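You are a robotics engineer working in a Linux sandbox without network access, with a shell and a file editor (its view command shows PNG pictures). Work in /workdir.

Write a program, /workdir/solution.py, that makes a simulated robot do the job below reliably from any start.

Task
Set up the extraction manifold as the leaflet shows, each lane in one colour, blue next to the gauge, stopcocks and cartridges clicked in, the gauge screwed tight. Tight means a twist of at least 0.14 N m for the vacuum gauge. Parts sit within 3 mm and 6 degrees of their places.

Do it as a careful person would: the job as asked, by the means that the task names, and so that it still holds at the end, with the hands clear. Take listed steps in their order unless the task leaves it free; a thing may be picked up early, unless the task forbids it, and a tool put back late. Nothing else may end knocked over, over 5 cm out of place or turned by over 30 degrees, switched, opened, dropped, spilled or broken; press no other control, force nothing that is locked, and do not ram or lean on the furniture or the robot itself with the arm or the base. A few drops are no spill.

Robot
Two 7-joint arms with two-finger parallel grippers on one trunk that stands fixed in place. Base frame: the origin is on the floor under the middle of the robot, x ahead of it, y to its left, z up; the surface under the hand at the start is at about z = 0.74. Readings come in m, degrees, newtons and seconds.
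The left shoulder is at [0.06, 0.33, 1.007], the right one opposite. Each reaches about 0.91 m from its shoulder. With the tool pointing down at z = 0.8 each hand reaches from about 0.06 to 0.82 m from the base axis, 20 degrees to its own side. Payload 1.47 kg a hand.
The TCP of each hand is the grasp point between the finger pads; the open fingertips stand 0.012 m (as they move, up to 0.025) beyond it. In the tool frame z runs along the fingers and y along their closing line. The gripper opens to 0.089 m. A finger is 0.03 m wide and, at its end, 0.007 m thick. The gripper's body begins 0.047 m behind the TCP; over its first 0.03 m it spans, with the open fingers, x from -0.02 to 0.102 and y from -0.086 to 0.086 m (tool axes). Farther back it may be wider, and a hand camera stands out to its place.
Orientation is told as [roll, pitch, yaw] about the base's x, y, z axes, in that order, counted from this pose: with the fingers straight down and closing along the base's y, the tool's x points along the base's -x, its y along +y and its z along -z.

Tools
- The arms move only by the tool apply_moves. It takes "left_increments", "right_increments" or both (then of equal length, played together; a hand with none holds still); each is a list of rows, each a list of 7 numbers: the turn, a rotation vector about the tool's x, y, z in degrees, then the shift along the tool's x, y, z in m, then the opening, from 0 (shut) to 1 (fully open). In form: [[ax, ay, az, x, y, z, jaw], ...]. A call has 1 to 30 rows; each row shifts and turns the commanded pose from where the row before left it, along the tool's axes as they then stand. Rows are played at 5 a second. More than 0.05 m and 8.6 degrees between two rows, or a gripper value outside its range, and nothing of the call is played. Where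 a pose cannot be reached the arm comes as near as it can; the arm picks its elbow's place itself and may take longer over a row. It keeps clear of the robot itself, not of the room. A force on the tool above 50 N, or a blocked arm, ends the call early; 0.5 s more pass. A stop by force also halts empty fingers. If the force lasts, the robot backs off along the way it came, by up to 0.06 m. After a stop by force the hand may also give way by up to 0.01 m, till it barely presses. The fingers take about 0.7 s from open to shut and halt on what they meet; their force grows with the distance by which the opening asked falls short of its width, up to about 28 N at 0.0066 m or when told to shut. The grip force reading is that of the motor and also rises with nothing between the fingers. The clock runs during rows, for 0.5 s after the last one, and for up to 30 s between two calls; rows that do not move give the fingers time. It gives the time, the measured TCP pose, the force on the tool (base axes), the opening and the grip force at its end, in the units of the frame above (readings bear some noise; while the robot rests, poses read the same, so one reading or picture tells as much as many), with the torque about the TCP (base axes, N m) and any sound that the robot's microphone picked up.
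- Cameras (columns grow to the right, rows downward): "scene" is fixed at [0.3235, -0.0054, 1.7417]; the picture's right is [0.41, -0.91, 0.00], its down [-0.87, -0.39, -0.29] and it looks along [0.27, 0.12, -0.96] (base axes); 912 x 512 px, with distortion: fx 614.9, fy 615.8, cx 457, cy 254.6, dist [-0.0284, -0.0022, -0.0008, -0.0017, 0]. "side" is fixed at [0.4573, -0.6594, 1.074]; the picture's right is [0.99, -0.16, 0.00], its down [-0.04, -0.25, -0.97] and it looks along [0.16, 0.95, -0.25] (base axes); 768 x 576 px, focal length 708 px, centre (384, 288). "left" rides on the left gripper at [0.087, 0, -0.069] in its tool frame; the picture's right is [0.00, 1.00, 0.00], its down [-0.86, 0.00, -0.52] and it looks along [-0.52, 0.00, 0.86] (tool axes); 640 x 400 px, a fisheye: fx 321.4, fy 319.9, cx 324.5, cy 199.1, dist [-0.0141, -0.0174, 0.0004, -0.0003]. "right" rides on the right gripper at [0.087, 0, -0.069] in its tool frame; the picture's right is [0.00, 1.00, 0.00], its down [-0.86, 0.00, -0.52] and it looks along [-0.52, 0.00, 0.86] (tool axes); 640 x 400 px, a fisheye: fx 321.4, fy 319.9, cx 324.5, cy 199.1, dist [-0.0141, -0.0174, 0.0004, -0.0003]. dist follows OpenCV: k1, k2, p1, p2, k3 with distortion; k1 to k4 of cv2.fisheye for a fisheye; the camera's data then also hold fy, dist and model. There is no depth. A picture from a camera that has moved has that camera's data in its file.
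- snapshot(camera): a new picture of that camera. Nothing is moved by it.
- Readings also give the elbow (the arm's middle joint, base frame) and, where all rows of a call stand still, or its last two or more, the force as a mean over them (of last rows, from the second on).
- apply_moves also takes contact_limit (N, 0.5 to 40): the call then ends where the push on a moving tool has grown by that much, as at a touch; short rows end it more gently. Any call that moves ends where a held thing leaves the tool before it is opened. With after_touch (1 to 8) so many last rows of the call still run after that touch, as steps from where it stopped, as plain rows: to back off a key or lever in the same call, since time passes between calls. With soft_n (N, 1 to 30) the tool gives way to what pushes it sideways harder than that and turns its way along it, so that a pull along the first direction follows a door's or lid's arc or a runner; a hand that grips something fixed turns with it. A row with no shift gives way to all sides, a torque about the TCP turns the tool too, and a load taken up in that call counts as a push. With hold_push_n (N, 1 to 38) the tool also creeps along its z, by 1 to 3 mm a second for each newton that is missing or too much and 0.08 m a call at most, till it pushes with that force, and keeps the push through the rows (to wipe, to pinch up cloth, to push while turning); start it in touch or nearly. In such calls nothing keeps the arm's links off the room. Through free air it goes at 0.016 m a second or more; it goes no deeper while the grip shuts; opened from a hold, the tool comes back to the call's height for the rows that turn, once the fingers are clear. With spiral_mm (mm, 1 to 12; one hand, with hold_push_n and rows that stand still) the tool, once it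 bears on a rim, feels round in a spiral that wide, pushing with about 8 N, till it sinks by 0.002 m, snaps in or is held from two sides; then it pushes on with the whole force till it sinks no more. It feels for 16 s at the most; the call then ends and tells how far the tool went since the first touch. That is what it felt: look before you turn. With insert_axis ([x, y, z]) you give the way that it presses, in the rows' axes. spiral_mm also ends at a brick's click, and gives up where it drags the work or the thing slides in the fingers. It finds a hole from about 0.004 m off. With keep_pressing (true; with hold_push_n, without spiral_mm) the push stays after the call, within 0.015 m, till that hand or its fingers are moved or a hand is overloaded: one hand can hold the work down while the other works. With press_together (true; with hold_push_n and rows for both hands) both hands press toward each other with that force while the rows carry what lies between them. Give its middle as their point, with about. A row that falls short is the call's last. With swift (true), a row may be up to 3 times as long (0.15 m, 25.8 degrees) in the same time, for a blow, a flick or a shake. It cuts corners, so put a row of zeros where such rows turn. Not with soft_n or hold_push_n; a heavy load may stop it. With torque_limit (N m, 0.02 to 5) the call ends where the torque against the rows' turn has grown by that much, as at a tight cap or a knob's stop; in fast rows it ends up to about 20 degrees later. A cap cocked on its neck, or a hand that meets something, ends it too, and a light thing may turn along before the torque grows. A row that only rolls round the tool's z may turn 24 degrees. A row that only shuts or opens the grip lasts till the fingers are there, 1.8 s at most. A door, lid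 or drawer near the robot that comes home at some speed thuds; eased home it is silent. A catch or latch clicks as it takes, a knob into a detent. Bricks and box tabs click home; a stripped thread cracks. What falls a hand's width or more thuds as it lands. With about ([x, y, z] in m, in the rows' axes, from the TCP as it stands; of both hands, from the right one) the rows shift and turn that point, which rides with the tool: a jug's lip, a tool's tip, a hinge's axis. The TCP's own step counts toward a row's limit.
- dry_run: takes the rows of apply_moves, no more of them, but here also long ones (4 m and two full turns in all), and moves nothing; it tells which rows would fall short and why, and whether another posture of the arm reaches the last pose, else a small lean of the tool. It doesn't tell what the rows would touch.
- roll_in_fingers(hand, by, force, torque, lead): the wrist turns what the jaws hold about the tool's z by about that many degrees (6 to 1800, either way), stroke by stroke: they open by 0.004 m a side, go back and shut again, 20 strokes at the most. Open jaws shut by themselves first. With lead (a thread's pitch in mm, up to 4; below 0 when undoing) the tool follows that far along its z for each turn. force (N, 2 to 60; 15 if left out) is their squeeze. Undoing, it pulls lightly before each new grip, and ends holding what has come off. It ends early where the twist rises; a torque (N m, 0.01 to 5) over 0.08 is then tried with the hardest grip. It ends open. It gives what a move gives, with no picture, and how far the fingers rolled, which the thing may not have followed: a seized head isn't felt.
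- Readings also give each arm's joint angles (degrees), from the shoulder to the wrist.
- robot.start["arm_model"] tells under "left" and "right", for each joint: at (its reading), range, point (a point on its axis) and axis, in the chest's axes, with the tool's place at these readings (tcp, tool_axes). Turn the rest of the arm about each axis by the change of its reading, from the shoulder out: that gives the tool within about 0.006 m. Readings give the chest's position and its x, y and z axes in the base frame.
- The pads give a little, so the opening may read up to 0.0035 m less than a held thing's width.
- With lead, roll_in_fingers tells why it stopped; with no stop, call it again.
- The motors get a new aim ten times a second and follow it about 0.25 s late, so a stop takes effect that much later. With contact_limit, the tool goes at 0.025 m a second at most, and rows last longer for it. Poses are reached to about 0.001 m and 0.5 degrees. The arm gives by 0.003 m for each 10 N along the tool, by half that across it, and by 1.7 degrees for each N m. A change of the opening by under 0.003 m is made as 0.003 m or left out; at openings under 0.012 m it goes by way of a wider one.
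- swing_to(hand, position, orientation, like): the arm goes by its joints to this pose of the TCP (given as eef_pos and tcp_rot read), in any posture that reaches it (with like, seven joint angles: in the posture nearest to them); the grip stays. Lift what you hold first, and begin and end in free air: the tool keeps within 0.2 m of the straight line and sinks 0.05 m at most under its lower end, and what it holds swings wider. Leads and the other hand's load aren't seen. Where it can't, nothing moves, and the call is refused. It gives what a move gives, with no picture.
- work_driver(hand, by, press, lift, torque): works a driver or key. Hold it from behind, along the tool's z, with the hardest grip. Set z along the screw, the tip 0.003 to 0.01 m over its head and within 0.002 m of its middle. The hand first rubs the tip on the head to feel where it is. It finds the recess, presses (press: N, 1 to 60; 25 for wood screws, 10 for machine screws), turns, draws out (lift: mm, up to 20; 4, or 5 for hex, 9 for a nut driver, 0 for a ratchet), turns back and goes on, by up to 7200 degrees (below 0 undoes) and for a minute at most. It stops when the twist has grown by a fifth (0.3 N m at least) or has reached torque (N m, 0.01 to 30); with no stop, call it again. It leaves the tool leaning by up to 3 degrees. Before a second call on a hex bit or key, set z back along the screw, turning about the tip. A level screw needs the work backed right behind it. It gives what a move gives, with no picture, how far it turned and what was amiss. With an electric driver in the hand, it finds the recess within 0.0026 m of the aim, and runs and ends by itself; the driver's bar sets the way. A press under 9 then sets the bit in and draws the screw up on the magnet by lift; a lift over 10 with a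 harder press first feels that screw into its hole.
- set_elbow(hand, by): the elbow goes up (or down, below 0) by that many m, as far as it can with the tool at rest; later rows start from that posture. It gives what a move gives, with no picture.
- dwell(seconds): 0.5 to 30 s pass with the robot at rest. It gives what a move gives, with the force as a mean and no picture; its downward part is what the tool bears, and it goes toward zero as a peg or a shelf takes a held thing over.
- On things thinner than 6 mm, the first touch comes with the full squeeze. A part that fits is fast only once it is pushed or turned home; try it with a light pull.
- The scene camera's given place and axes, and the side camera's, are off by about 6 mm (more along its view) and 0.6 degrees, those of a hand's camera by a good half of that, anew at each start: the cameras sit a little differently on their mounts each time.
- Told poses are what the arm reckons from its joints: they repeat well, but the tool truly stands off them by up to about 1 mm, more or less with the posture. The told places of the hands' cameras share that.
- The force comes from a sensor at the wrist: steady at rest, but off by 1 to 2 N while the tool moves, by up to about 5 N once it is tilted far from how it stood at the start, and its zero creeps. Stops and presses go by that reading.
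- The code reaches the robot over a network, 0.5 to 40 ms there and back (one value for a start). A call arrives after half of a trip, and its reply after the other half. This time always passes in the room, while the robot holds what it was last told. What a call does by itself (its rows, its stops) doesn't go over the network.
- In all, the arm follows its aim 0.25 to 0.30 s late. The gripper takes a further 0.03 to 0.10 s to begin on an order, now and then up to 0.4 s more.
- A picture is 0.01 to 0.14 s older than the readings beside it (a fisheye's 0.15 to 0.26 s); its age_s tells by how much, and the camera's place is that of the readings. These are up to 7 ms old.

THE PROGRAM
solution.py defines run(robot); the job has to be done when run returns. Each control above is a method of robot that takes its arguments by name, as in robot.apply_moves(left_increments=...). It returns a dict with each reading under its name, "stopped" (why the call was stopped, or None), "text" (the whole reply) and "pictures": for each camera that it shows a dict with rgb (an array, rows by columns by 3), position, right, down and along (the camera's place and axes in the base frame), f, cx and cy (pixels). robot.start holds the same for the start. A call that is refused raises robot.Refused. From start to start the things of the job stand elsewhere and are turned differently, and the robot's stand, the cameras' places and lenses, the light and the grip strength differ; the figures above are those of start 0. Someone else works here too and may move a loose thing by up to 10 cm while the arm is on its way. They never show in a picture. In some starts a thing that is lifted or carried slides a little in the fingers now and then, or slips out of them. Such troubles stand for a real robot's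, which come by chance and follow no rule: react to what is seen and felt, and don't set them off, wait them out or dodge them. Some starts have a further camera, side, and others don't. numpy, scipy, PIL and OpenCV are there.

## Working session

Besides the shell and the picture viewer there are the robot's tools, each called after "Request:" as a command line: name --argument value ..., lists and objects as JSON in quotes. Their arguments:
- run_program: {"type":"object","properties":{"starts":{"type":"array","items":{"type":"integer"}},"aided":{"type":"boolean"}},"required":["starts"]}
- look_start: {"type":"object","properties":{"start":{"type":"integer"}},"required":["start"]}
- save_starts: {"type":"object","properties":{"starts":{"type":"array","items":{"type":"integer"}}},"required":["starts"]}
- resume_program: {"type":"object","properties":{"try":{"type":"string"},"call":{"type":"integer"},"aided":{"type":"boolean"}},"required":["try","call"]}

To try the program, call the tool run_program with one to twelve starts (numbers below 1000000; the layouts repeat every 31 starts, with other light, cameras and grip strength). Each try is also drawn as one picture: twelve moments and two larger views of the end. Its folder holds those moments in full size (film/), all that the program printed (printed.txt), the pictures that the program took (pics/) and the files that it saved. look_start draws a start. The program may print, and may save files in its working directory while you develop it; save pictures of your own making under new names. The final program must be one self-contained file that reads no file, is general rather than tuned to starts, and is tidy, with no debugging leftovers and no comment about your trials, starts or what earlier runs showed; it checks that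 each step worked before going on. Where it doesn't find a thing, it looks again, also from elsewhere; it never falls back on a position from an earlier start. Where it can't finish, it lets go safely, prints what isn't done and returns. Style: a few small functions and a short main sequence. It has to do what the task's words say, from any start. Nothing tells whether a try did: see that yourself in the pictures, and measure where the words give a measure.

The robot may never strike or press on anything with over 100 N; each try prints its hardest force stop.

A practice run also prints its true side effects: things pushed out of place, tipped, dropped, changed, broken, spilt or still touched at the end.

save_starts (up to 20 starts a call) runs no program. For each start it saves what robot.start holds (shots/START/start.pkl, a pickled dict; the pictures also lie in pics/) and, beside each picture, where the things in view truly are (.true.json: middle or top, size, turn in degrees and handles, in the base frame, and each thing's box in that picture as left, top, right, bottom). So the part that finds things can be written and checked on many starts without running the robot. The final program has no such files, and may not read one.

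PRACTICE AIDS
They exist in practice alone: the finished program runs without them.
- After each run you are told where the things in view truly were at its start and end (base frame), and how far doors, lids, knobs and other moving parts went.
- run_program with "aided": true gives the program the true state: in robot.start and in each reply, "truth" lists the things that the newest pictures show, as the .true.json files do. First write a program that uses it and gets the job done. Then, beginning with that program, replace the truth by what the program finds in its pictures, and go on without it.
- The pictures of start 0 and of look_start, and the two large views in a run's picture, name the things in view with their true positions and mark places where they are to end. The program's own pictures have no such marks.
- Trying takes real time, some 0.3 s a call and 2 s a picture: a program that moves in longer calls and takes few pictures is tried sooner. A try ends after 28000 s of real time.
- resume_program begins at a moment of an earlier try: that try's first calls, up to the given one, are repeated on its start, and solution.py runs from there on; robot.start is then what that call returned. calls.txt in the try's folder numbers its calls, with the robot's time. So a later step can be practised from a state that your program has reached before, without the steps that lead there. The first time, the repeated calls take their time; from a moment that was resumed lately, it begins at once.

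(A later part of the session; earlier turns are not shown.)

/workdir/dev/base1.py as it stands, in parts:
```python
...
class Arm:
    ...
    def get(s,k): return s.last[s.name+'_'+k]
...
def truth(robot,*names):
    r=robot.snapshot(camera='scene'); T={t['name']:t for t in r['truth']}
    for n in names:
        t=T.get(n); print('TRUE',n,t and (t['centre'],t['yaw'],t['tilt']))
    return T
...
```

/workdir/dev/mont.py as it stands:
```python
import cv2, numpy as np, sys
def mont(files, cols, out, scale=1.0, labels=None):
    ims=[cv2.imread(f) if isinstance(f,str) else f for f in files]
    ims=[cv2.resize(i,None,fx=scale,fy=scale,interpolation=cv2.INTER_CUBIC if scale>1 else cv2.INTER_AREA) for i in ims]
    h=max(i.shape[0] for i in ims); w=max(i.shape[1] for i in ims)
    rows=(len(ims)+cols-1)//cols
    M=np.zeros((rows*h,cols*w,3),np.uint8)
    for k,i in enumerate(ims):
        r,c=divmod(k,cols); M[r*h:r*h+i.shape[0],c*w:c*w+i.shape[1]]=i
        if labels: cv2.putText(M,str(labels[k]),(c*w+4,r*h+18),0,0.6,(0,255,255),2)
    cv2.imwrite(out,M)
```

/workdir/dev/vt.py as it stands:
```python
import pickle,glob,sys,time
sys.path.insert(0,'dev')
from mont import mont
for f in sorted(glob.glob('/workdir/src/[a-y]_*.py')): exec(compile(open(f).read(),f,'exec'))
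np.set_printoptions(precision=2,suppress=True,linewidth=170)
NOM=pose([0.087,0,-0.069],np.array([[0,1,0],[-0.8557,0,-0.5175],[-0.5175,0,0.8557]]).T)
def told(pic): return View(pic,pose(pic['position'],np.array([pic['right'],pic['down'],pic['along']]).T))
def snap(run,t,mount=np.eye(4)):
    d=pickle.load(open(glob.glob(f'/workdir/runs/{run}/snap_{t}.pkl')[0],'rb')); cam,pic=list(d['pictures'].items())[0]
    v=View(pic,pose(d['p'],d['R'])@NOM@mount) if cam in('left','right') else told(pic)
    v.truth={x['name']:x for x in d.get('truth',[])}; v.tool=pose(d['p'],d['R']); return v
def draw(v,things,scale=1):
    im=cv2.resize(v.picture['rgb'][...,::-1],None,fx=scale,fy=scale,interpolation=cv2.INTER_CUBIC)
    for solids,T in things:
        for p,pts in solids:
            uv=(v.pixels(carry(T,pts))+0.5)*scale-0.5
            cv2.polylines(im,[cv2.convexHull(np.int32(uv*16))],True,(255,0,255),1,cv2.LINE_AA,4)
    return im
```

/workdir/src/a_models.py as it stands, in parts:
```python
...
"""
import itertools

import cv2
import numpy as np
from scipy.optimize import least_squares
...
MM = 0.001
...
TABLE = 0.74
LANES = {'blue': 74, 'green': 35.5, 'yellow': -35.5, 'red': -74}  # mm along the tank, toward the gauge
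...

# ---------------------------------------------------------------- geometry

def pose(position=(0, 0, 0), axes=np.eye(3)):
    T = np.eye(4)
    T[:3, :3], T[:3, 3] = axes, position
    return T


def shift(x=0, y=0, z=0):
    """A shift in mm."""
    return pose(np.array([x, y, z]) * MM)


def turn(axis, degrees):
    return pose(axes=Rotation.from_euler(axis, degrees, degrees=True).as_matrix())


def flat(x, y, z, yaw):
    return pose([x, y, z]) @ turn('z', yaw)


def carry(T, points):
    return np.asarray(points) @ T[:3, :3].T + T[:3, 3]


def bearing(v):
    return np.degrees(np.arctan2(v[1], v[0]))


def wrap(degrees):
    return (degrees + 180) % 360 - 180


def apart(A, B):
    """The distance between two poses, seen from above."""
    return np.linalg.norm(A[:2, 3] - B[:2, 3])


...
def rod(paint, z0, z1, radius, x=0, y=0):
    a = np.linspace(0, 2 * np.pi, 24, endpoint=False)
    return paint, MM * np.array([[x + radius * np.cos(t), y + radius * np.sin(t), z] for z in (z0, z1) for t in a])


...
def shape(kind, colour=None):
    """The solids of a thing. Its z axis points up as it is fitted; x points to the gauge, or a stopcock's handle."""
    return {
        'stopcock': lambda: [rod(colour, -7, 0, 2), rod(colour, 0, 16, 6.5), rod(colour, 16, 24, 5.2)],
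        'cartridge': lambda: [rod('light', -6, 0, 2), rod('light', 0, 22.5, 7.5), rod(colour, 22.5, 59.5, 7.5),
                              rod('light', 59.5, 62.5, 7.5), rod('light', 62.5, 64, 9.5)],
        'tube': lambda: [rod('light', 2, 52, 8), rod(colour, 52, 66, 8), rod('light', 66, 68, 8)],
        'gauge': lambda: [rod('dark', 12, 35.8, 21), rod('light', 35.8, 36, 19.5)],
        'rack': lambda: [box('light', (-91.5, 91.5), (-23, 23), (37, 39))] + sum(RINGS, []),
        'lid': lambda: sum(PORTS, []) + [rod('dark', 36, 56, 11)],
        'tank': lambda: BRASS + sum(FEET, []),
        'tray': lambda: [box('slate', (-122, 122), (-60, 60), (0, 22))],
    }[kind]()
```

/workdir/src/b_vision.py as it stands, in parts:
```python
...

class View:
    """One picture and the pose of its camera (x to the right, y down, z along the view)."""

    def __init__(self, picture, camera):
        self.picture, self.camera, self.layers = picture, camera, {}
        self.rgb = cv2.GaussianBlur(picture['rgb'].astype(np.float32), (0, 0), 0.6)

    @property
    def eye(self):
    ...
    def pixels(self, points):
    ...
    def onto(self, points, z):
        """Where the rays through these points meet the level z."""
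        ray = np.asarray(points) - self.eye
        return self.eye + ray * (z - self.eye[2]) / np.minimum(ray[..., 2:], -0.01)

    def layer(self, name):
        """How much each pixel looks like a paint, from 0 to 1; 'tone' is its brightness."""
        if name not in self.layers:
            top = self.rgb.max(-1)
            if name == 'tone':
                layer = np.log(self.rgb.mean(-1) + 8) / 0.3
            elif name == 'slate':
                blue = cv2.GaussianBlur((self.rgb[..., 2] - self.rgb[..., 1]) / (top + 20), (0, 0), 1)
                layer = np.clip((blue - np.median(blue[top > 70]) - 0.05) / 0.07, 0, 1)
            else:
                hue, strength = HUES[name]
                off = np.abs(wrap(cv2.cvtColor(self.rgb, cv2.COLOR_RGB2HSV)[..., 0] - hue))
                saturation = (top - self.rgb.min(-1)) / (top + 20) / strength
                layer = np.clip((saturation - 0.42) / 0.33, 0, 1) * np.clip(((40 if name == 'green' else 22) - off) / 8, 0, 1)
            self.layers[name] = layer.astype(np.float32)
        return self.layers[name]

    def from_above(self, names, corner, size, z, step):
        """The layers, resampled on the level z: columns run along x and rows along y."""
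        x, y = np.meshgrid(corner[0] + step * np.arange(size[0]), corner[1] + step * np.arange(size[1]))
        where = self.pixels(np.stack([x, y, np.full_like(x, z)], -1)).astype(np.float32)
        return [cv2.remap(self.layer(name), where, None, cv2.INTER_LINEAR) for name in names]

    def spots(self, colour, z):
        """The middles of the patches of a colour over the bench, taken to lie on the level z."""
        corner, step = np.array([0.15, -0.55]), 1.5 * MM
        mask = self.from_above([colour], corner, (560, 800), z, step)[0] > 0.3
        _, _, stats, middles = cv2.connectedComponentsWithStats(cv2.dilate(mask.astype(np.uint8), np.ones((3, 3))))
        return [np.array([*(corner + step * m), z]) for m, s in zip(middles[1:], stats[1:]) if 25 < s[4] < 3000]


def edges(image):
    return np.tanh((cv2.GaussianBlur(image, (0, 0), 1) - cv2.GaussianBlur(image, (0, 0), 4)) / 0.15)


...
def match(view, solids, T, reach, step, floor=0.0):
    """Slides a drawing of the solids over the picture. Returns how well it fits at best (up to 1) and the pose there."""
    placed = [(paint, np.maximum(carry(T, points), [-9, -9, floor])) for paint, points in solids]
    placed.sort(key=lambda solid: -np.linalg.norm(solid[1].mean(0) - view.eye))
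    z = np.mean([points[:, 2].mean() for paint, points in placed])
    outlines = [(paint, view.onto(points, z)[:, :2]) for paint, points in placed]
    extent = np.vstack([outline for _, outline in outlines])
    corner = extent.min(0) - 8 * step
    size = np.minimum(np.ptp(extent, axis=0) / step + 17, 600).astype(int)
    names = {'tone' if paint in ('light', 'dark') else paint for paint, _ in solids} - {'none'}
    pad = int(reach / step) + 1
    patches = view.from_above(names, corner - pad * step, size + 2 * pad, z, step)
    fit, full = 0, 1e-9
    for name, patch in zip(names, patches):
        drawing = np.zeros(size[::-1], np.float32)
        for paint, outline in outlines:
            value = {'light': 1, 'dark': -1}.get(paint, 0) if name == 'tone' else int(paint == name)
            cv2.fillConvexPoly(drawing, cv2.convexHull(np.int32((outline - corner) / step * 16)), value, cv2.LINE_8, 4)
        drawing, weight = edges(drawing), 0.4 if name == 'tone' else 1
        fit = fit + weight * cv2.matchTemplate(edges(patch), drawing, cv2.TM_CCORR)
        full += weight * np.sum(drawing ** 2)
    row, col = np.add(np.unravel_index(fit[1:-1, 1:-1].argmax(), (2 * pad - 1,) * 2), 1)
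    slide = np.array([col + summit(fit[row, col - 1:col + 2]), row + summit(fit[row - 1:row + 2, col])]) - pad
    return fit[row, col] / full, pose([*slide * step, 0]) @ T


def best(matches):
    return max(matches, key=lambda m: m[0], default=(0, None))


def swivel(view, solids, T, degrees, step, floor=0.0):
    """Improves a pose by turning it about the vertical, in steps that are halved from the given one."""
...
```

View /workdir/view/a.png

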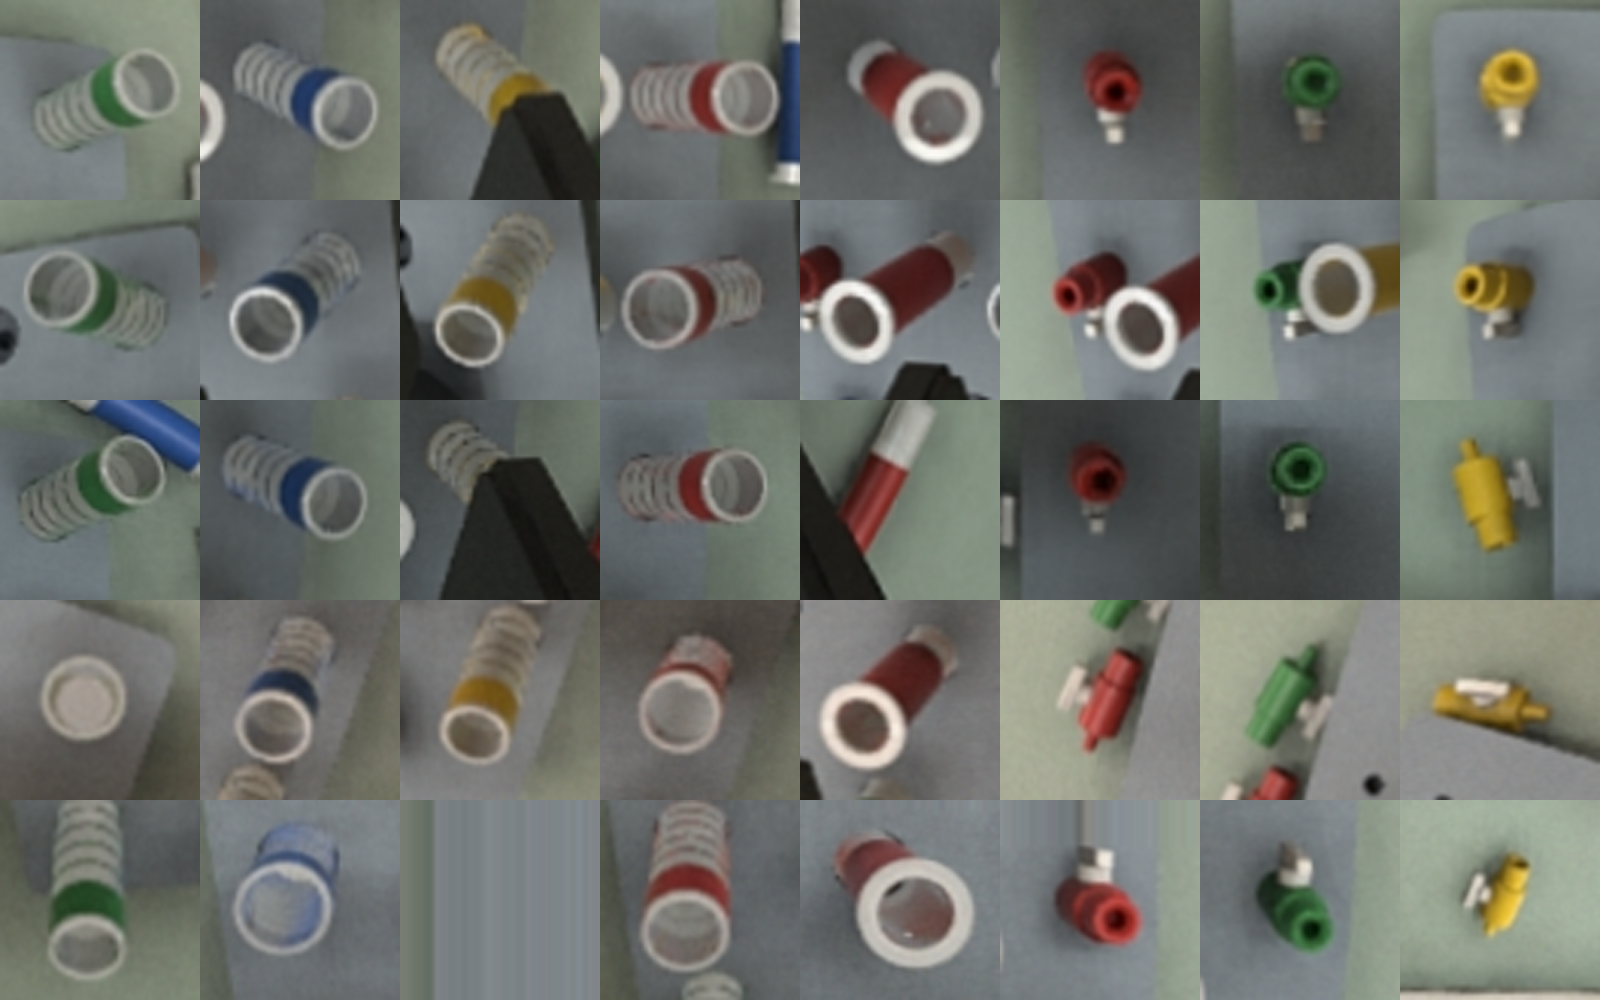

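```bash
cd /workdir && python3 - <<'E'
s=open('src/a_models.py').read()
s=s.replace("""rod('light', 59.5, 62.5, 7.5), rod('light', 62.5, 64, 9.5)],""","""rod('light', 59.5, 62.5, 7.5), rod('light', 62.5, 64, 9.5), rod('none', 64, 64.1, 6.3)],""")
s=s.replace("""[rod('light', 2, 52, 8), rod(colour, 52, 66, 8), rod('light', 66, 68, 8)],""","""[rod('pale', 2, 52, 8), rod(colour, 52, 66, 8), rod('light', 66, 68, 8), rod('pale', 68, 68.1, 6.7)],""")
open('src/a_models.py','w').write(s)
s=open('src/b_vision.py').read()
s=s.replace("names = {'tone' if paint in ('light', 'dark') else paint for paint, _ in solids} - {'none'}","names = {'tone' if paint in TONES else paint for paint, _ in solids}")
s=s.replace("value = {'light': 1, 'dark': -1}.get(paint, 0) if","value = TONES.get(paint, 0) if")
s=s.replace("class View:","TONES = {'light': 1, 'pale': 0.3, 'none': 0, 'dark': -1}\n\n\nclass View:")
open('src/b_vision.py','w').write(s)
E
cat > src/c_find.py <<'E'


# ---------------------------------------------------------------- finding things

@dataclass
class Thing:
    kind: str
    colour: str = None
    pose: np.ndarray = None
    score: float = 0

    @property
    def solids(self):
        return shape(self.kind, self.colour)

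    @property
    def upright(self):
        return self.pose[2, 2] > 0.9

    @property
    def middle(self):
        return carry(self.pose, [0, 0, PARTS[self.kind].band * MM if self.kind in PARTS else 0])


def find_by_lanes(view, solids, level, step):
    """A thing with the four coloured lanes, guessed from each pair of patches that lie the right distance apart."""
    z = level + max(points[:, 2].max() for paint, points in solids if paint in LANES)
    guesses = []
    for a, b in itertools.combinations(LANES, 2):
        for p, q in itertools.product(view.spots(a, z), view.spots(b, z)):
            if abs(np.linalg.norm(p - q) / MM - LANES[a] + LANES[b]) < 6:
                guesses.append(flat(*p[:2], level, bearing(p - q)) @ shift(-LANES[a]))
    found = best(match(view, solids, T, 4 * step, step) for T in guesses)
    return swivel(view, solids, found[1], 3, step) if guesses else found


def find_by_brass(view, step):
    """The open tank, guessed from each brass-coloured patch."""
    solids = shape('tank')
    guesses = [match(view, solids, flat(*p[:2], TABLE, yaw) @ shift(-127), 6 * step, step)
               for p in view.spots('yellow', TABLE + 0.07, 250) for yaw in range(0, 360, 10)]
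    return best(swivel(view, solids, T, 4, step) for _, T in sorted(guesses, key=lambda m: -m[0])[:4])


def find_tray(view, step):
    mask = view.from_above(['slate'], CORNER, (420, 600), TABLE + 0.022, 2 * MM)[0] > 0.5
    mask = cv2.morphologyEx(mask.astype(np.uint8), cv2.MORPH_OPEN, np.ones((5, 5)))
    guesses = []
    for outline in cv2.findContours(mask, cv2.RETR_EXTERNAL, cv2.CHAIN_APPROX_SIMPLE)[0]:
        middle, (a, b), yaw = cv2.minAreaRect(outline)
        if a * b > 2500:
            guesses.append(flat(*(CORNER + np.multiply(middle, 2 * MM)), TABLE, yaw + 90 * (b > a)))
    solids = shape('tray')
    return best(swivel(view, solids, match(view, solids, T, 0.02, step)[1], 3, step) for T in guesses)


def stances(kind, floor, in_tray):
    """The ways in which a part may rest on a level, as poses over the origin."""
    part = PARTS[kind]
    ways = [flat(0, 0, floor + part.radius * MM, yaw) @ turn('y', part.lean) for yaw in range(0, 360, 30)]
    ways.append(flat(0, 0, floor + part.top * MM, 0) @ turn('x', 180))
    return ways + [flat(0, 0, TABLE + part.stowed * MM, 0)] * in_tray


def find_part(view, colour, spot, tray, step):
    """The part and the stance that explain a coloured patch best."""
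    over_tray = np.all(np.abs(carry(np.linalg.inv(tray), view.onto(spot, TABLE + 0.045))[:2]) < [0.135, 0.075])
    guesses = []
    for kind, floor in itertools.product(PARTS, [TABLE, TABLE + 0.022][:1 + over_tray]):
        for stance in stances(kind, floor, over_tray and floor > TABLE):
            middle = Thing(kind, colour, stance).middle
            T = pose(view.onto(spot, middle[2]) - middle) @ stance
            score, T = match(view, shape(kind, colour), T, 10 * MM, 1.5 * step, floor)
            if on_tray(tray, Thing(kind, colour, T).middle) == (floor > TABLE):
                guesses.append((Thing(kind, colour, T, score), floor))
    finer = []
    for thing, floor in sorted(guesses, key=lambda guess: -guess[0].score)[:3]:
        if abs(thing.pose[2, 2]) < 0.9:
            thing.score, thing.pose = swivel(view, thing.solids, thing.pose, 10, step, floor)
        else:
            thing.score, thing.pose = match(view, thing.solids, thing.pose, 3 * step, step, floor)
        finer.append(thing)
    return max(finer, key=lambda thing: thing.score, default=Thing('none'))


def on_tray(tray, point):
    return bool(np.all(np.abs(carry(np.linalg.inv(tray), point)[:2]) < [0.122, 0.06]))
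E
python3 - <<'E'
s=open('/workdir/src/a_models.py').read()
s=s.replace("import itertools\n","import itertools\nfrom collections import namedtuple\nfrom dataclasses import dataclass\n")
s=s.replace("""

# ---------------------------------------------------------------- geometry""","""CORNER = np.array([0.15, -0.55])  # the near right corner of the part of the bench that is searched

# In mm along a part's axis: its top and the middle of its colour; the height of its origin in the tray; how it lies.
Part = namedtuple('Part', 'top band stowed radius lean')
PARTS = {'tube': Part(68, 59, 6, 8, 90), 'stopcock': Part(24, 10, 22, 6.5, 90), 'cartridge': Part(64, 41, 12, 7.5, 88)}


# ---------------------------------------------------------------- geometry""",1)
open('/workdir/src/a_models.py','w').write(s)
s=open('/workdir/src/b_vision.py').read()
old=s[s.index("    def spots("):s.index("def edges")]
new='''    def spots(self, colour, z, least=25):
        """The middles of the patches of a colour (of at least so many mm²), taken to lie on the level z."""
        if ('spots', colour) not in self.layers:
            mask = self.from_above([colour], CORNER, (560, 800), TABLE + 0.03, 1.5 * MM)[0] > 0.3
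            _, _, stats, middles = cv2.connectedComponentsWithStats(mask.astype(np.uint8))
            self.layers['spots', colour] = list(zip(CORNER + 1.5 * MM * middles[1:], 1.5 ** 2 * stats[1:, 4]))
        return [self.onto([*m, TABLE + 0.03], z) for m, area in self.layers['spots', colour] if least < area < 6000]


'''
open('/workdir/src/b_vision.py','w').write(s.replace(old,new))
E
cd /workdir; cat > dev/u3.py <<'E'
from vt import *
def err(m,t,off=0):
    if m[1] is None: return 'NONE'
    T=m[1]@shift(off); return '%.2f (%3.0f %3.0f) %4.1f'%(m[0],*((T[:2,3]-t['centre'][:2])/MM),wrap(bearing(T[:,0])-t['yaw']))
for s in (1,5,9,13,23,27):
    v=snap(f'008_start{s}','scene'); t0=time.time(); tr=v.truth
    print(s,'rack',err(find_by_lanes(v,shape('rack'),TABLE,1.5*MM),tr['tube rack']),'| lid',err(find_by_lanes(v,shape('lid'),TABLE,1.5*MM),tr['manifold lid']),'%.1fs'%(time.time()-t0),end=' ')
    print('| tank',err(find_by_brass(v,1.5*MM),tr['manifold tank'],24),'%.1fs'%(time.time()-t0),end=' ')
    sc,T=find_tray(v,2*MM); print('| tray %.2f'%sc,T[:2,3],'%.1f'%bearing(T[:,0]),end=' ')
    print('| gauge',err(match(v,shape('gauge'),pose([*T[:2,3],0.762]),0.2,1.5*MM),tr['vacuum gauge']),'%.1fs'%(time.time()-t0))
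    for k in range(4):
        v=snap(f'008_start{s}','tray%d'%k); sc,T=find_tray(v,2*MM); print('     tray %.2f'%sc,T is not None and (T[:2,3]/MM,round(bearing(T[:,0]),1)),end='')
    print()
E
python3 dev/u3.py
```

```text
1 rack 0.69 ( -2   2) -0.0 | lid 0.69 ( -1   2) -0.5 0.5s | tank 0.66 ( -1  -0) -0.5 0.8s | tray 0.39 [ 0.66 -0.04] -178.1 | gauge 0.90 ( -2  -1) 88.0 0.9s
     tray 0.32 (array([649.73, -39.87]), np.float64(2.0))     tray 0.26 (array([618.51, -42.36]), np.float64(-175.5))     tray 0.29 (array([299.98, 493.3 ]), np.float64(134.5))     tray 0.18 (array([713.48, -31.64]), np.float64(1.6))
5 rack 0.52 (  1  -7) -0.4 | lid 0.69 (  0  -7)  0.5 0.5s | tank 0.51 ( -0  -6)  0.5 0.7s | tray 0.35 [ 0.64 -0.05] 2.2 | gauge 0.86 (  1  -7) 87.0 0.8s
     tray 0.32 (array([635.65, -36.6 ]), np.float64(4.1))     tray 0.27 (array([593.8 , -40.45]), np.float64(-176.6))     tray 0.27 (array([252.36, 515.74]), np.float64(133.6))     tray 0.18 (array([678.84, -37.13]), np.float64(4.8))
9 rack 0.72 ( -2   0)  0.2 | lid 0.69 ( -4  -1)  0.9 0.5s | tank 0.63 ( -2   2)  1.0 0.9s | tray 0.40 [0.65 0.  ] 0.4 | gauge 0.89 (  1  -0) 90.0 1.0s
     tray 0.34 (array([633.63,   6.4 ]), np.float64(-179.6))     tray 0.22 (array([870.88, 533.2 ]), np.float64(66.0))     tray 0.31 (array([281.49, 541.05]), np.float64(133.9))     tray 0.17 (array([670.95,   3.01]), np.float64(178.1))
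13 rack 0.80 ( 12   0) -0.0 | lid 0.73 ( 12   1)  0.5 0.5s | tank 0.48 ( 13   2)  0.0 1.0s | tray 0.30 [ 0.66 -0.05] 179.6 | gauge 0.84 ( 13   0) 90.0 1.1s
     tray 0.37 (array([634.16, -42.78]), np.float64(179.2))     tray 0.24 (array([673.61, -46.17]), np.float64(-179.6))     tray 0.40 (array([636.99, -37.82]), np.float64(179.4))     tray 0.17 (array([680.89, -44.96]), np.float64(175.1))
23 rack 0.60 ( -8  -2) -0.4 | lid 0.69 ( -7  -4) -0.9 0.4s | tank 0.61 (-11  -6) -0.5 0.6s | tray 0.35 [ 0.59 -0.14] 159.2 | gauge 0.89 (-10  -2) 110.0 0.6s
     tray 0.32 (array([ 585.29, -127.22]), np.float64(160.2))     tray 0.22 (array([ 632.  , -146.29]), np.float64(159.7))     tray 0.37 (array([ 588.31, -127.43]), np.float64(158.1))     tray 0.17 (array([ 647.46, -159.68]), np.float64(86.4))
27 rack 0.57 ( -1  -7)  0.7 | lid 0.79 ( -2  -3)  1.0 0.4s | tank 0.69 (  2  -4)  0.5 0.7s | tray 0.40 [ 0.69 -0.1 ] 5.7 | gauge 0.91 (  2  -8) 84.0 0.7s
     tray 0.40 (array([686.93, -91.28]), np.float64(6.0))     tray 0.29 (array([647.7, -97.8]), np.float64(6.7))     tray 0.24 (array([274.76, 528.27]), np.float64(116.9))     tray 0.20 (array([749.21, -88.7 ]), np.float64(3.9))
```

```bash
cd /workdir; cat > dev/u4.py <<'E'
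from vt import *
ims=[]
for s,k in ((1,0),(9,1),(13,2),(23,2),(23,3),(5,1)):
    v=snap(f'008_start{s}','tray%d'%k); sc,T=find_tray(snap(f'008_start{s}','scene'),2*MM)
    ims.append(draw(v,[(shape('tray'),T)])); ims.append(cv2.cvtColor(np.uint8(v.layer('slate')*255),cv2.COLOR_GRAY2BGR))
mont(ims,4,'view/a.png',0.62)
E
python3 dev/u4.py
```

```text
(no output)
```

View /workdir/view/a.png

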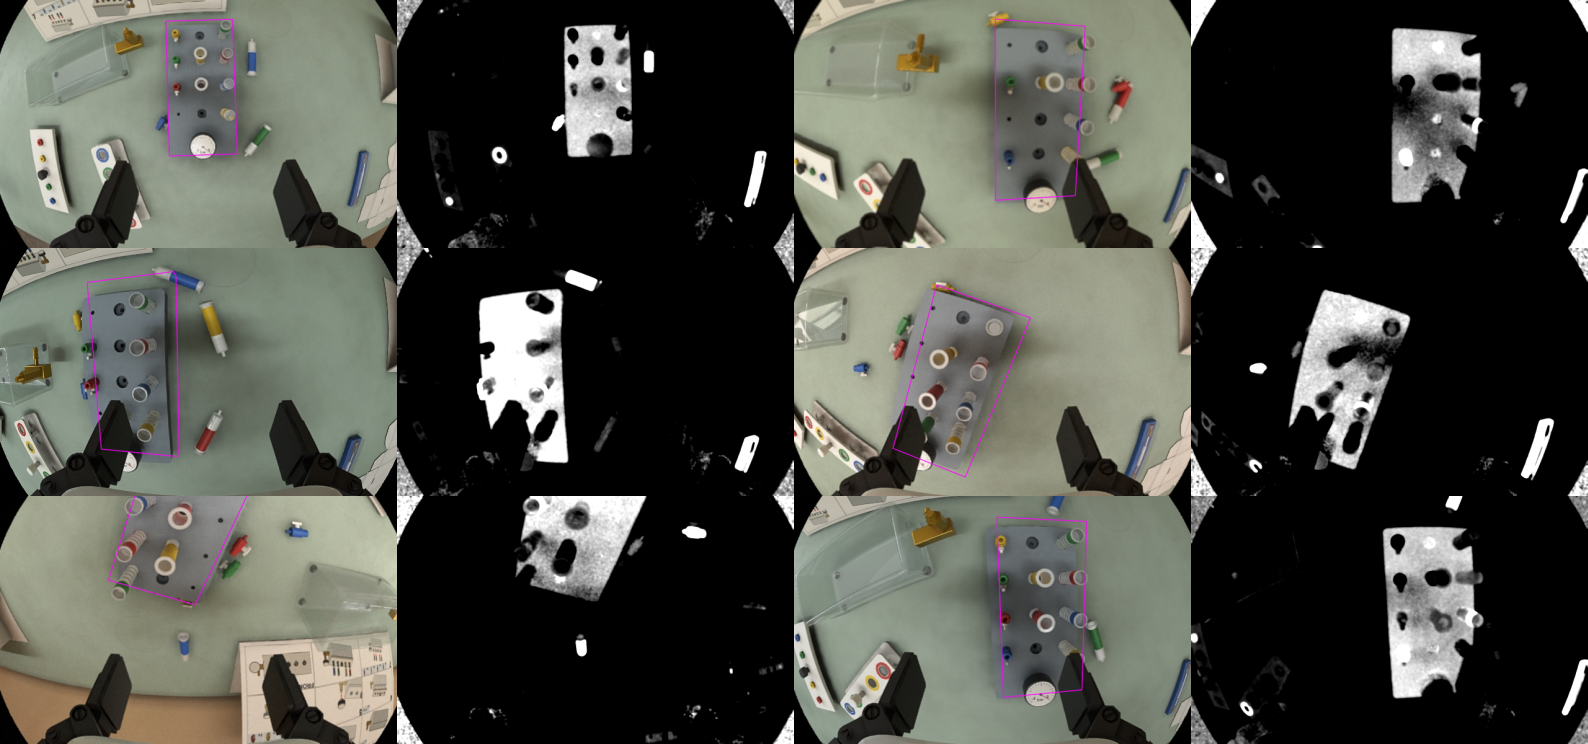

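```bash
cd /workdir; python3 - <<'E'
s=open('/workdir/src/b_vision.py').read()
s=s.replace("layer = np.clip((blue - np.median(blue[top > 70]) - 0.05) / 0.07, 0, 1)","layer = np.clip((blue - np.median(blue[top > 70]) - 0.04) / 0.04, 0, 1) * (top > 30)")
open('/workdir/src/b_vision.py','w').write(s)
E
cat > dev/u5.py <<'E'
from vt import *
V=[]
for s in (1,5,9,13,23,27):
    sc,T0=find_tray(snap(f'008_start{s}','scene'),2*MM)
    for k in (0,1,2):
        v=snap(f'008_start{s}','tray%d'%k); T=match(v,shape('tray'),T0,0.025,1.5*MM)[1]; V.append((v,swivel(v,shape('tray'),T,2,1*MM)[1]))
for L,W in ((122,60),(120,60),(118,60),(116,60),(114,60),(112,60),(117,58),(117,59),(117,61),(117,57)):
    print(L,W,np.mean([match(v,[box('slate',(-L,L),(-W,W),(0,22))],T,0.008,1*MM)[0] for v,T in V]).round(3))
E
python3 dev/u5.py
```

```text
122 60 0.355
120 60 0.361
118 60 0.415
116 60 0.426
114 60 0.379
112 60 0.315
117 58 0.58
117 59 0.493
117 61 0.42
117 57 0.643
```

```bash
cd /workdir; sed -i 's/^for L,W in .*/for L,W in ((117,57),(117,56),(117,55),(117,54),(116,56),(115,56),(118,56),(119,56)):/' dev/u5.py; sed -i "s/box('slate', (-122, 122), (-60, 60), (0, 22))/box('slate', (-117, 117), (-56, 56), (0, 22))/" src/a_models.py; sed -i 's/\[0.122, 0.06\]/[0.117, 0.056]/; s/\[0.135, 0.075\]/[0.13, 0.07]/' src/c_find.py; python3 dev/u5.py
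cat > dev/u6.py <<'E'
from vt import *
K={'tube':'collection tube','stopcock':'stopcock','cartridge':'cartridge'}; MID={'tube':34,'stopcock':8.5,'cartridge':29}
for s in (1,5,9,13,23,27):
    sc,T0=find_tray(snap(f'008_start{s}','scene'),2*MM)
    for k in (0,1,2):
        v=snap(f'008_start{s}','tray%d'%k); T=match(v,shape('tray'),T0,0.025,1.5*MM)[1]; t0=time.time(); out=[]; good=[]
        for c in LANES:
            for p in v.spots(c,0.77,15):
                if np.linalg.norm(p[:2]-T[:2,3])>0.25: continue
                th=find_part(v,c,p,T,0.7*MM)
                if th.kind=='none': continue
                t=v.truth.get(c+' '+K[th.kind]); e=(carry(th.pose,[0,0,MID[th.kind]*MM])-t['centre'])/MM if t else np.full(3,99)
                ok=np.linalg.norm(e)<9 and abs(np.degrees(np.arccos(th.pose[2,2]))-t['tilt'])<20
                (good if ok else out).append('%s%s%s %.2f'%(c[0],th.kind[0],'|' if th.upright else '_' if abs(th.pose[2,2])<.5 else 'v',th.score))
        print(s,k,'%.1fs'%(time.time()-t0),' '.join(good),' BAD:',' '.join(out))
E
python3 dev/u6.py
```

```text
117 57 0.662
117 56 0.655
117 55 0.571
117 54 0.479
116 56 0.65
115 56 0.629
118 56 0.633
119 56 0.602Traceback (most recent call last):
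  File "/workdir/dev/u6.py", line 10, in <module>
    th=find_part(v,c,p,T,0.7*MM)
  File "/workdir/src/c_find.py", line 70, in find_part
    for stance in stances(kind, floor, over_tray and floor > TABLE):
                  ~~~~~~~^^^^^^^^^^^^^^^^^^^^^^^^^^^^^^^^^^^^^^^^^^
  File "/workdir/src/c_find.py", line 62, in stances
    return ways + [flat(0, 0, TABLE + part.stowed * MM, 0)] * in_tray
                  ~~~~~~~~~~~~~~~~~~~~~~~~~~~~~~~~~~~~~~~~~~^~~~~~~~~
TypeError: can't multiply sequence by non-int of type 'numpy.bool'
```

```bash
cd /workdir; sed -i "s/(-117, 117), (-56, 56)/(-116.5, 116.5), (-56.5, 56.5)/" src/a_models.py; python3 - <<'E'
s=open('/workdir/src/c_find.py').read()
s=s.replace("over_tray = np.all(np.abs(carry(np.linalg.inv(tray), view.onto(spot, TABLE + 0.045))[:2]) < [0.13, 0.07])","over_tray = on_tray(tray, view.onto(spot, TABLE + 0.045), 0.03)")
s=s.replace("def on_tray(tray, point):","def on_tray(tray, point, margin=0):").replace("< [0.117, 0.056]))","- margin < [0.117, 0.056]))")
open('/workdir/src/c_find.py','w').write(s)
E
python3 dev/u6.py
```

```text
1 0 2.2s bc_ 0.69 gc_ 0.73 gt| 0.59 gs| 0.52 yc| 0.75 yc| 0.76 ys| 0.50 rs| 0.57  BAD: bsv 0.54 bt_ 0.25 gt_ 0.26 yc_ 0.26 yt_ 0.40
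1 1 2.1s bc_ 0.65 bs_ 0.61 gs| 0.70 yc| 0.83 ys| 0.70 rc| 0.82 rs| 0.72  BAD: btv 0.69 gs_ 0.58 gtv 0.68 gt_ 0.34 ytv 0.50 ys_ 0.41 rtv 0.77
1 2 2.8s bc_ 0.64 bt| 0.53 gc_ 0.66 yt| 0.68 yc| 0.72 ys| 0.65 rt| 0.67  BAD: bt_ 0.43 bt_ 0.25 bt_ 0.21 gtv 0.57 gt_ 0.45 gt_ 0.31 gs_ 0.30 ys_ 0.29 yt_ 0.36 rt_ 0.68 rs_ 0.53
5 0 1.8s bs| 0.32 gc_ 0.75 gt| 0.55 gs| 0.45 yc| 0.70 yc| 0.70 ys| 0.49 rs| 0.45  BAD: bs_ 0.68 yc_ 0.33 rt_ 0.34
5 1 2.3s bs| 0.55 gs| 0.74 yc| 0.81 ys| 0.65 rt| 0.71 rc| 0.79 rs| 0.66  BAD: btv 0.72 bsv 0.63 gs_ 0.66 gtv 0.70 ytv 0.27 ytv 0.37 rt_ 0.39
5 2 2.5s bt| 0.51 gc_ 0.72 rt| 0.62  BAD: bs_ 0.63 bt_ 0.45 gtv 0.60 gt_ 0.39 ytv 0.67 yt_ 0.71 ys_ 0.57 yt_ 0.19 yc_ 0.36 rt_ 0.68 rt_ 0.50 rs_ 0.42
9 0 1.7s bs| 0.20 gt| 0.45 gs| 0.43 yt| 0.70 yt| 0.71 yc| 0.71 ys_ 0.81  BAD: gs_ 0.48 ys_ 0.40 rs_ 0.64
9 1 2.0s bt| 0.49 bs| 0.27 gs| 0.77 yc| 0.82 ys_ 0.89  BAD: gs_ 0.50 gtv 0.65 ys_ 0.36 rs_ 0.62 rtv 0.75
9 2 1.8s yt| 0.70 yc| 0.74 ys_ 0.81 rc_ 0.76 rt| 0.61  BAD: bs_ 0.40 gs_ 0.43 gtv 0.57 gt_ 0.47 ys_ 0.37
13 0 1.9s bc_ 0.67 bt| 0.43 bs_ 0.49 gs| 0.59 yc_ 0.75 ys_ 0.77 rc_ 0.72 rt| 0.46 rs| 0.63  BAD: gtv 0.72 yt_ 0.29
13 1 2.2s bt| 0.77 bs_ 0.57 gc| 0.84 gs| 0.76 yc_ 0.74 ys_ 0.82 rs| 0.64  BAD: bs_ 0.61 gtv 0.73 ysv 0.40 rs_ 0.59 rtv 0.70
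13 2 2.5s bc_ 0.73 bt| 0.54 gs| 0.60 yt| 0.66 ys_ 0.54 rc_ 0.75 rt| 0.60  BAD: btv 0.34 gtv 0.59 ysv 0.53 ys_ 0.28 yt_ 0.34 rs_ 0.53
23 0 1.8s gt| 0.53 gs_ 0.74 yc| 0.79 yc| 0.78 rt| 0.59 rc| 0.78 rs_ 0.71  BAD: bsv 0.50 gt_ 0.30 ytv 0.33 ytv 0.42
23 1 2.7s gs_ 0.75 yc| 0.78 rc| 0.84 rs_ 0.74  BAD: btv 0.57 bsv 0.51 bt_ 0.30 gtv 0.68 gt_ 0.67 gt_ 0.33 ytv 0.40 ytv 0.32 ytv 0.30 rtv 0.71
23 2 2.5s gs_ 0.63 yc| 0.81 yt| 0.75 ys_ 0.52 yc| 0.83 rt| 0.67 rc| 0.66 rs_ 0.65  BAD: bsv 0.51 bt_ 0.20 gsv 0.58 gs_ 0.35
27 0 1.5s bc| 0.72 gt| 0.58 gs| 0.47 yc| 0.73 ys_ 0.68 rs| 0.58  BAD: bsv 0.68 ys_ 0.39
27 1 2.0s bt| 0.76 bc| 0.83 bs_ 0.58 gt| 0.67 gc| 0.80 gs| 0.86 yc| 0.90 ys_ 0.78 rt| 0.73 rc| 0.86 rs| 0.62  BAD: ytv 0.48 ytv 0.34
27 2 2.2s bt| 0.47 bs_ 0.52 ys_ 0.56 rt| 0.68  BAD: bsv 0.70 gtv 0.66 gt_ 0.36 ytv 0.73 ysv 0.73 ys_ 0.30 rsv 0.73 rt_ 0.48
```

```bash
cd /workdir; cat > dev/u7.py <<'E'
from vt import *
ims=[]
for s,k in ((1,1),(5,0),(9,1),(9,0),(23,1),(27,2)):
    v=snap(f'008_start{s}','tray%d'%k); x0=(230,170,130)[k] if k!=1 else 250
    L=np.stack([v.layer('blue'),np.maximum(v.layer('green'),v.layer('yellow')),np.maximum(v.layer('red'),v.layer('yellow'))],-1)
    ims.append(v.picture['rgb'][:300,x0:x0+260,::-1]); ims.append(np.uint8(L*255)[:300,x0:x0+260])
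mont(ims,6,'view/a.png',1.05)
E
python3 dev/u7.py
```

```text
(no output)
```

View /workdir/view/a.png

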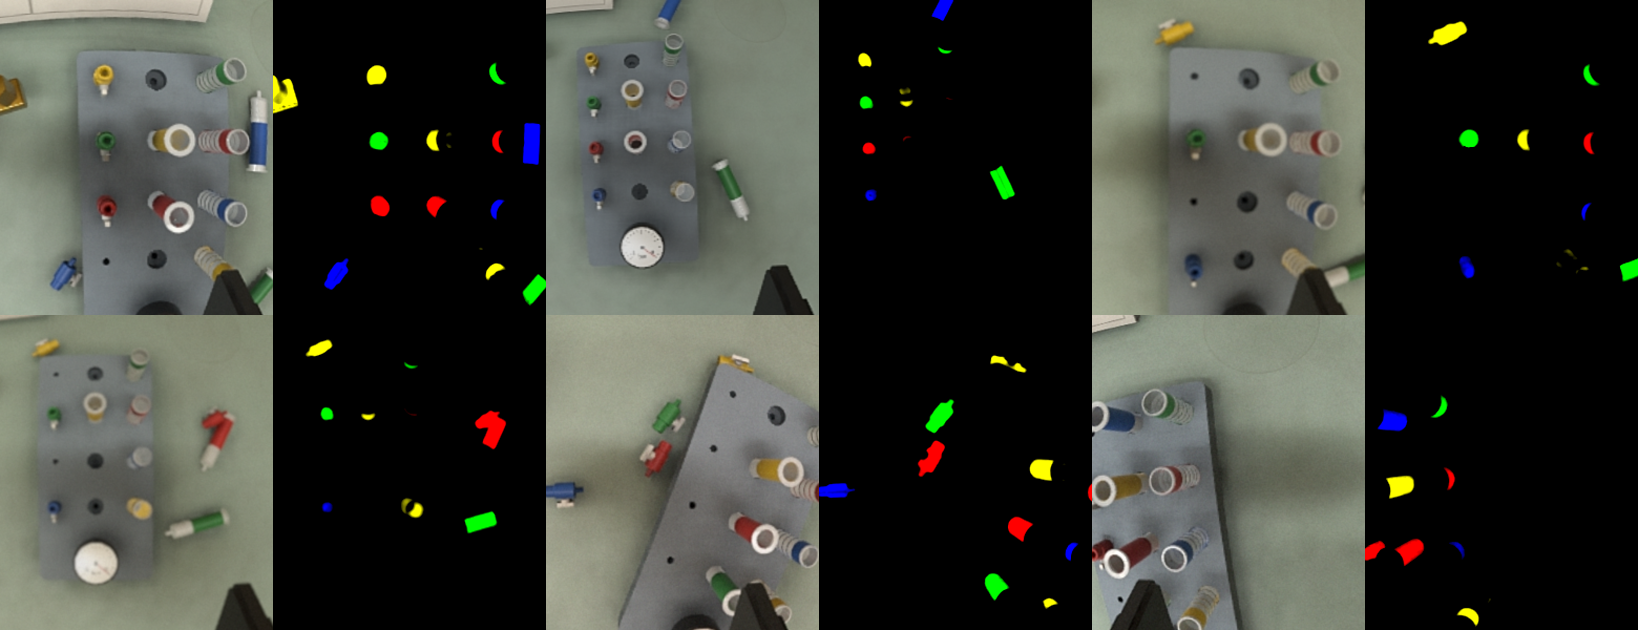

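```bash
cd /workdir; python3 - <<'E'
s=open('/workdir/src/b_vision.py').read()
s=s.replace("""        self.rgb = cv2.GaussianBlur(picture['rgb'].astype(np.float32), (0, 0), 0.6)
""","""        rgb = picture['rgb'].astype(np.float32)
        bench = cv2.remap(rgb, self.grid((0.3, -0.45), (50, 90), TABLE, 0.01), None, cv2.INTER_NEAREST)
        tint = np.median(bench[bench.min(-1) > 45], 0)
        self.rgb = cv2.GaussianBlur(rgb * 140 / tint, (0, 0), 0.6)  # the bench comes out a neutral grey
""")
old=s[s.index("    def from_above("):s.index("    def spots(")]
new='''    def grid(self, corner, size, z, step):
        """The pixels of a grid on the level z, whose columns run along x and rows along y."""
        x, y = np.meshgrid(corner[0] + step * np.arange(size[0]), corner[1] + step * np.arange(size[1]))
        return self.pixels(np.stack([x, y, np.full_like(x, z)], -1)).astype(np.float32)

    def from_above(self, names, *grid):
        where = self.grid(*grid)
        return [cv2.remap(self.layer(name), where, None, cv2.INTER_LINEAR) for name in names]

'''
open('/workdir/src/b_vision.py','w').write(s.replace(old,new))
E
cat > dev/u8.py <<'E'
from vt import *
import collections
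S=collections.defaultdict(list)
for s in (1,5,9,13,23,27):
  for tag in ('scene','tray0','tray1','tray2','lid','rack0'):
    v=snap(f'008_start{s}',tag); top=v.rgb.max(-1); sat=(top-v.rgb.min(-1))/(top+20); hue=cv2.cvtColor(v.rgb,cv2.COLOR_RGB2HSV)[...,0]
    for n,t in v.truth.items():
        c=n.split()[0]
        if c in LANES and ('stopcock' in n or t['tilt']>45):
            u=v.pixels(np.array(t['centre'])).astype(int); r=9 if tag!='scene' else 8
            if not(r<u[0]<v.rgb.shape[1]-r and r<u[1]<v.rgb.shape[0]-r): continue
            sl=np.s_[u[1]-r:u[1]+r,u[0]-r:u[0]+r]; m=(np.abs(wrap(hue[sl]-HUES[c][0]))<25)&(sat[sl]>0.25)
            if m.sum()>15:
                m&=sat[sl]>=np.median(sat[sl][m]); S[c,tag=='scene'].append((np.median(wrap(hue[sl][m]-HUES[c][0]))+HUES[c][0],np.median(sat[sl][m]),np.median(top[sl][m])))
    t=v.truth.get('vacuum gauge')
    if t and tag[:4] in('tray','scen'):
        u=v.pixels(carry(flat(*t['centre'][:2],0.762,t['yaw']),[[x,y,0] for x in(-.04,-.02,.02,.04) for y in (.025,.07,.115)])).astype(int); u=u[(u[:,1]<400)&(u[:,1]>0)&(u[:,0]<640)&(u[:,0]>0)]
        if len(u)>5: c=np.median(v.rgb[u[:,1],u[:,0]],0); S['tray',tag=='scene'].append((cv2.cvtColor(c[None,None],cv2.COLOR_RGB2HSV)[0,0,0],np.ptp(c)/(c.max()+20),(c[2]-c[1])/(c.max()+20)))
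    t=v.truth.get('manifold lid')
    if t and tag in('lid','scene'):
        u=v.pixels(carry(flat(*t['centre'][:2],0.77,t['yaw']),[[x,y,0] for x in(-.04,-.02,.02,.04) for y in (.025,-.025)])).astype(int)
        c=np.median(v.rgb[u[:,1],u[:,0]],0); S['white',tag=='scene'].append((cv2.cvtColor(c[None,None],cv2.COLOR_RGB2HSV)[0,0,0],np.ptp(c)/(c.max()+20),(c[2]-c[1])/(c.max()+20)))
for k,a in sorted(S.items()): print(k,len(a),*np.percentile(a,[3,50,97],axis=0).T)
E
python3 dev/u8.py
```

```text
('blue', False) 36 [222.39 224.39 226.96] [0.43 0.53 0.59] [ 76.99 135.69 154.42]
('blue', True) 11 [223.26 224.84 226.24] [0.46 0.5  0.57] [111.9  132.12 141.86]
('green', False) 34 [116.54 126.17 129.77] [0.31 0.35 0.37] [ 51.95  78.96 106.44]
('green', True) 8 [124.85 128.61 132.09] [0.31 0.33 0.35] [ 75.82  90.92 110.6 ]
('red', False) 30 [-1.72 -0.08  2.27] [0.51 0.57 0.63] [ 73.03 111.43 149.47]
('red', True) 8 [-2.46 -0.72  1.22] [0.53 0.55 0.62] [114.87 127.45 155.45]
('tray', False) 18 [245.14 252.33 266.18] [0.06 0.1  0.11] [0.06 0.1  0.11]
('tray', True) 6 [244.52 246.72 251.94] [0.1  0.11 0.11] [0.1  0.11 0.11]
('white', False) 6 [261.38 308.13 320.45] [0.06 0.08 0.11] [0.06 0.06 0.1 ]
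('white', True) 6 [284.41 309.59 319.04] [0.07 0.07 0.08] [0.05 0.06 0.07]
('yellow', False) 26 [38.79 40.79 41.83] [0.48 0.67 0.72] [110.34 161.37 185.92]
('yellow', True) 6 [39.02 40.18 41.09] [0.57 0.58 0.64] [142.39 166.97 182.6 ]
```

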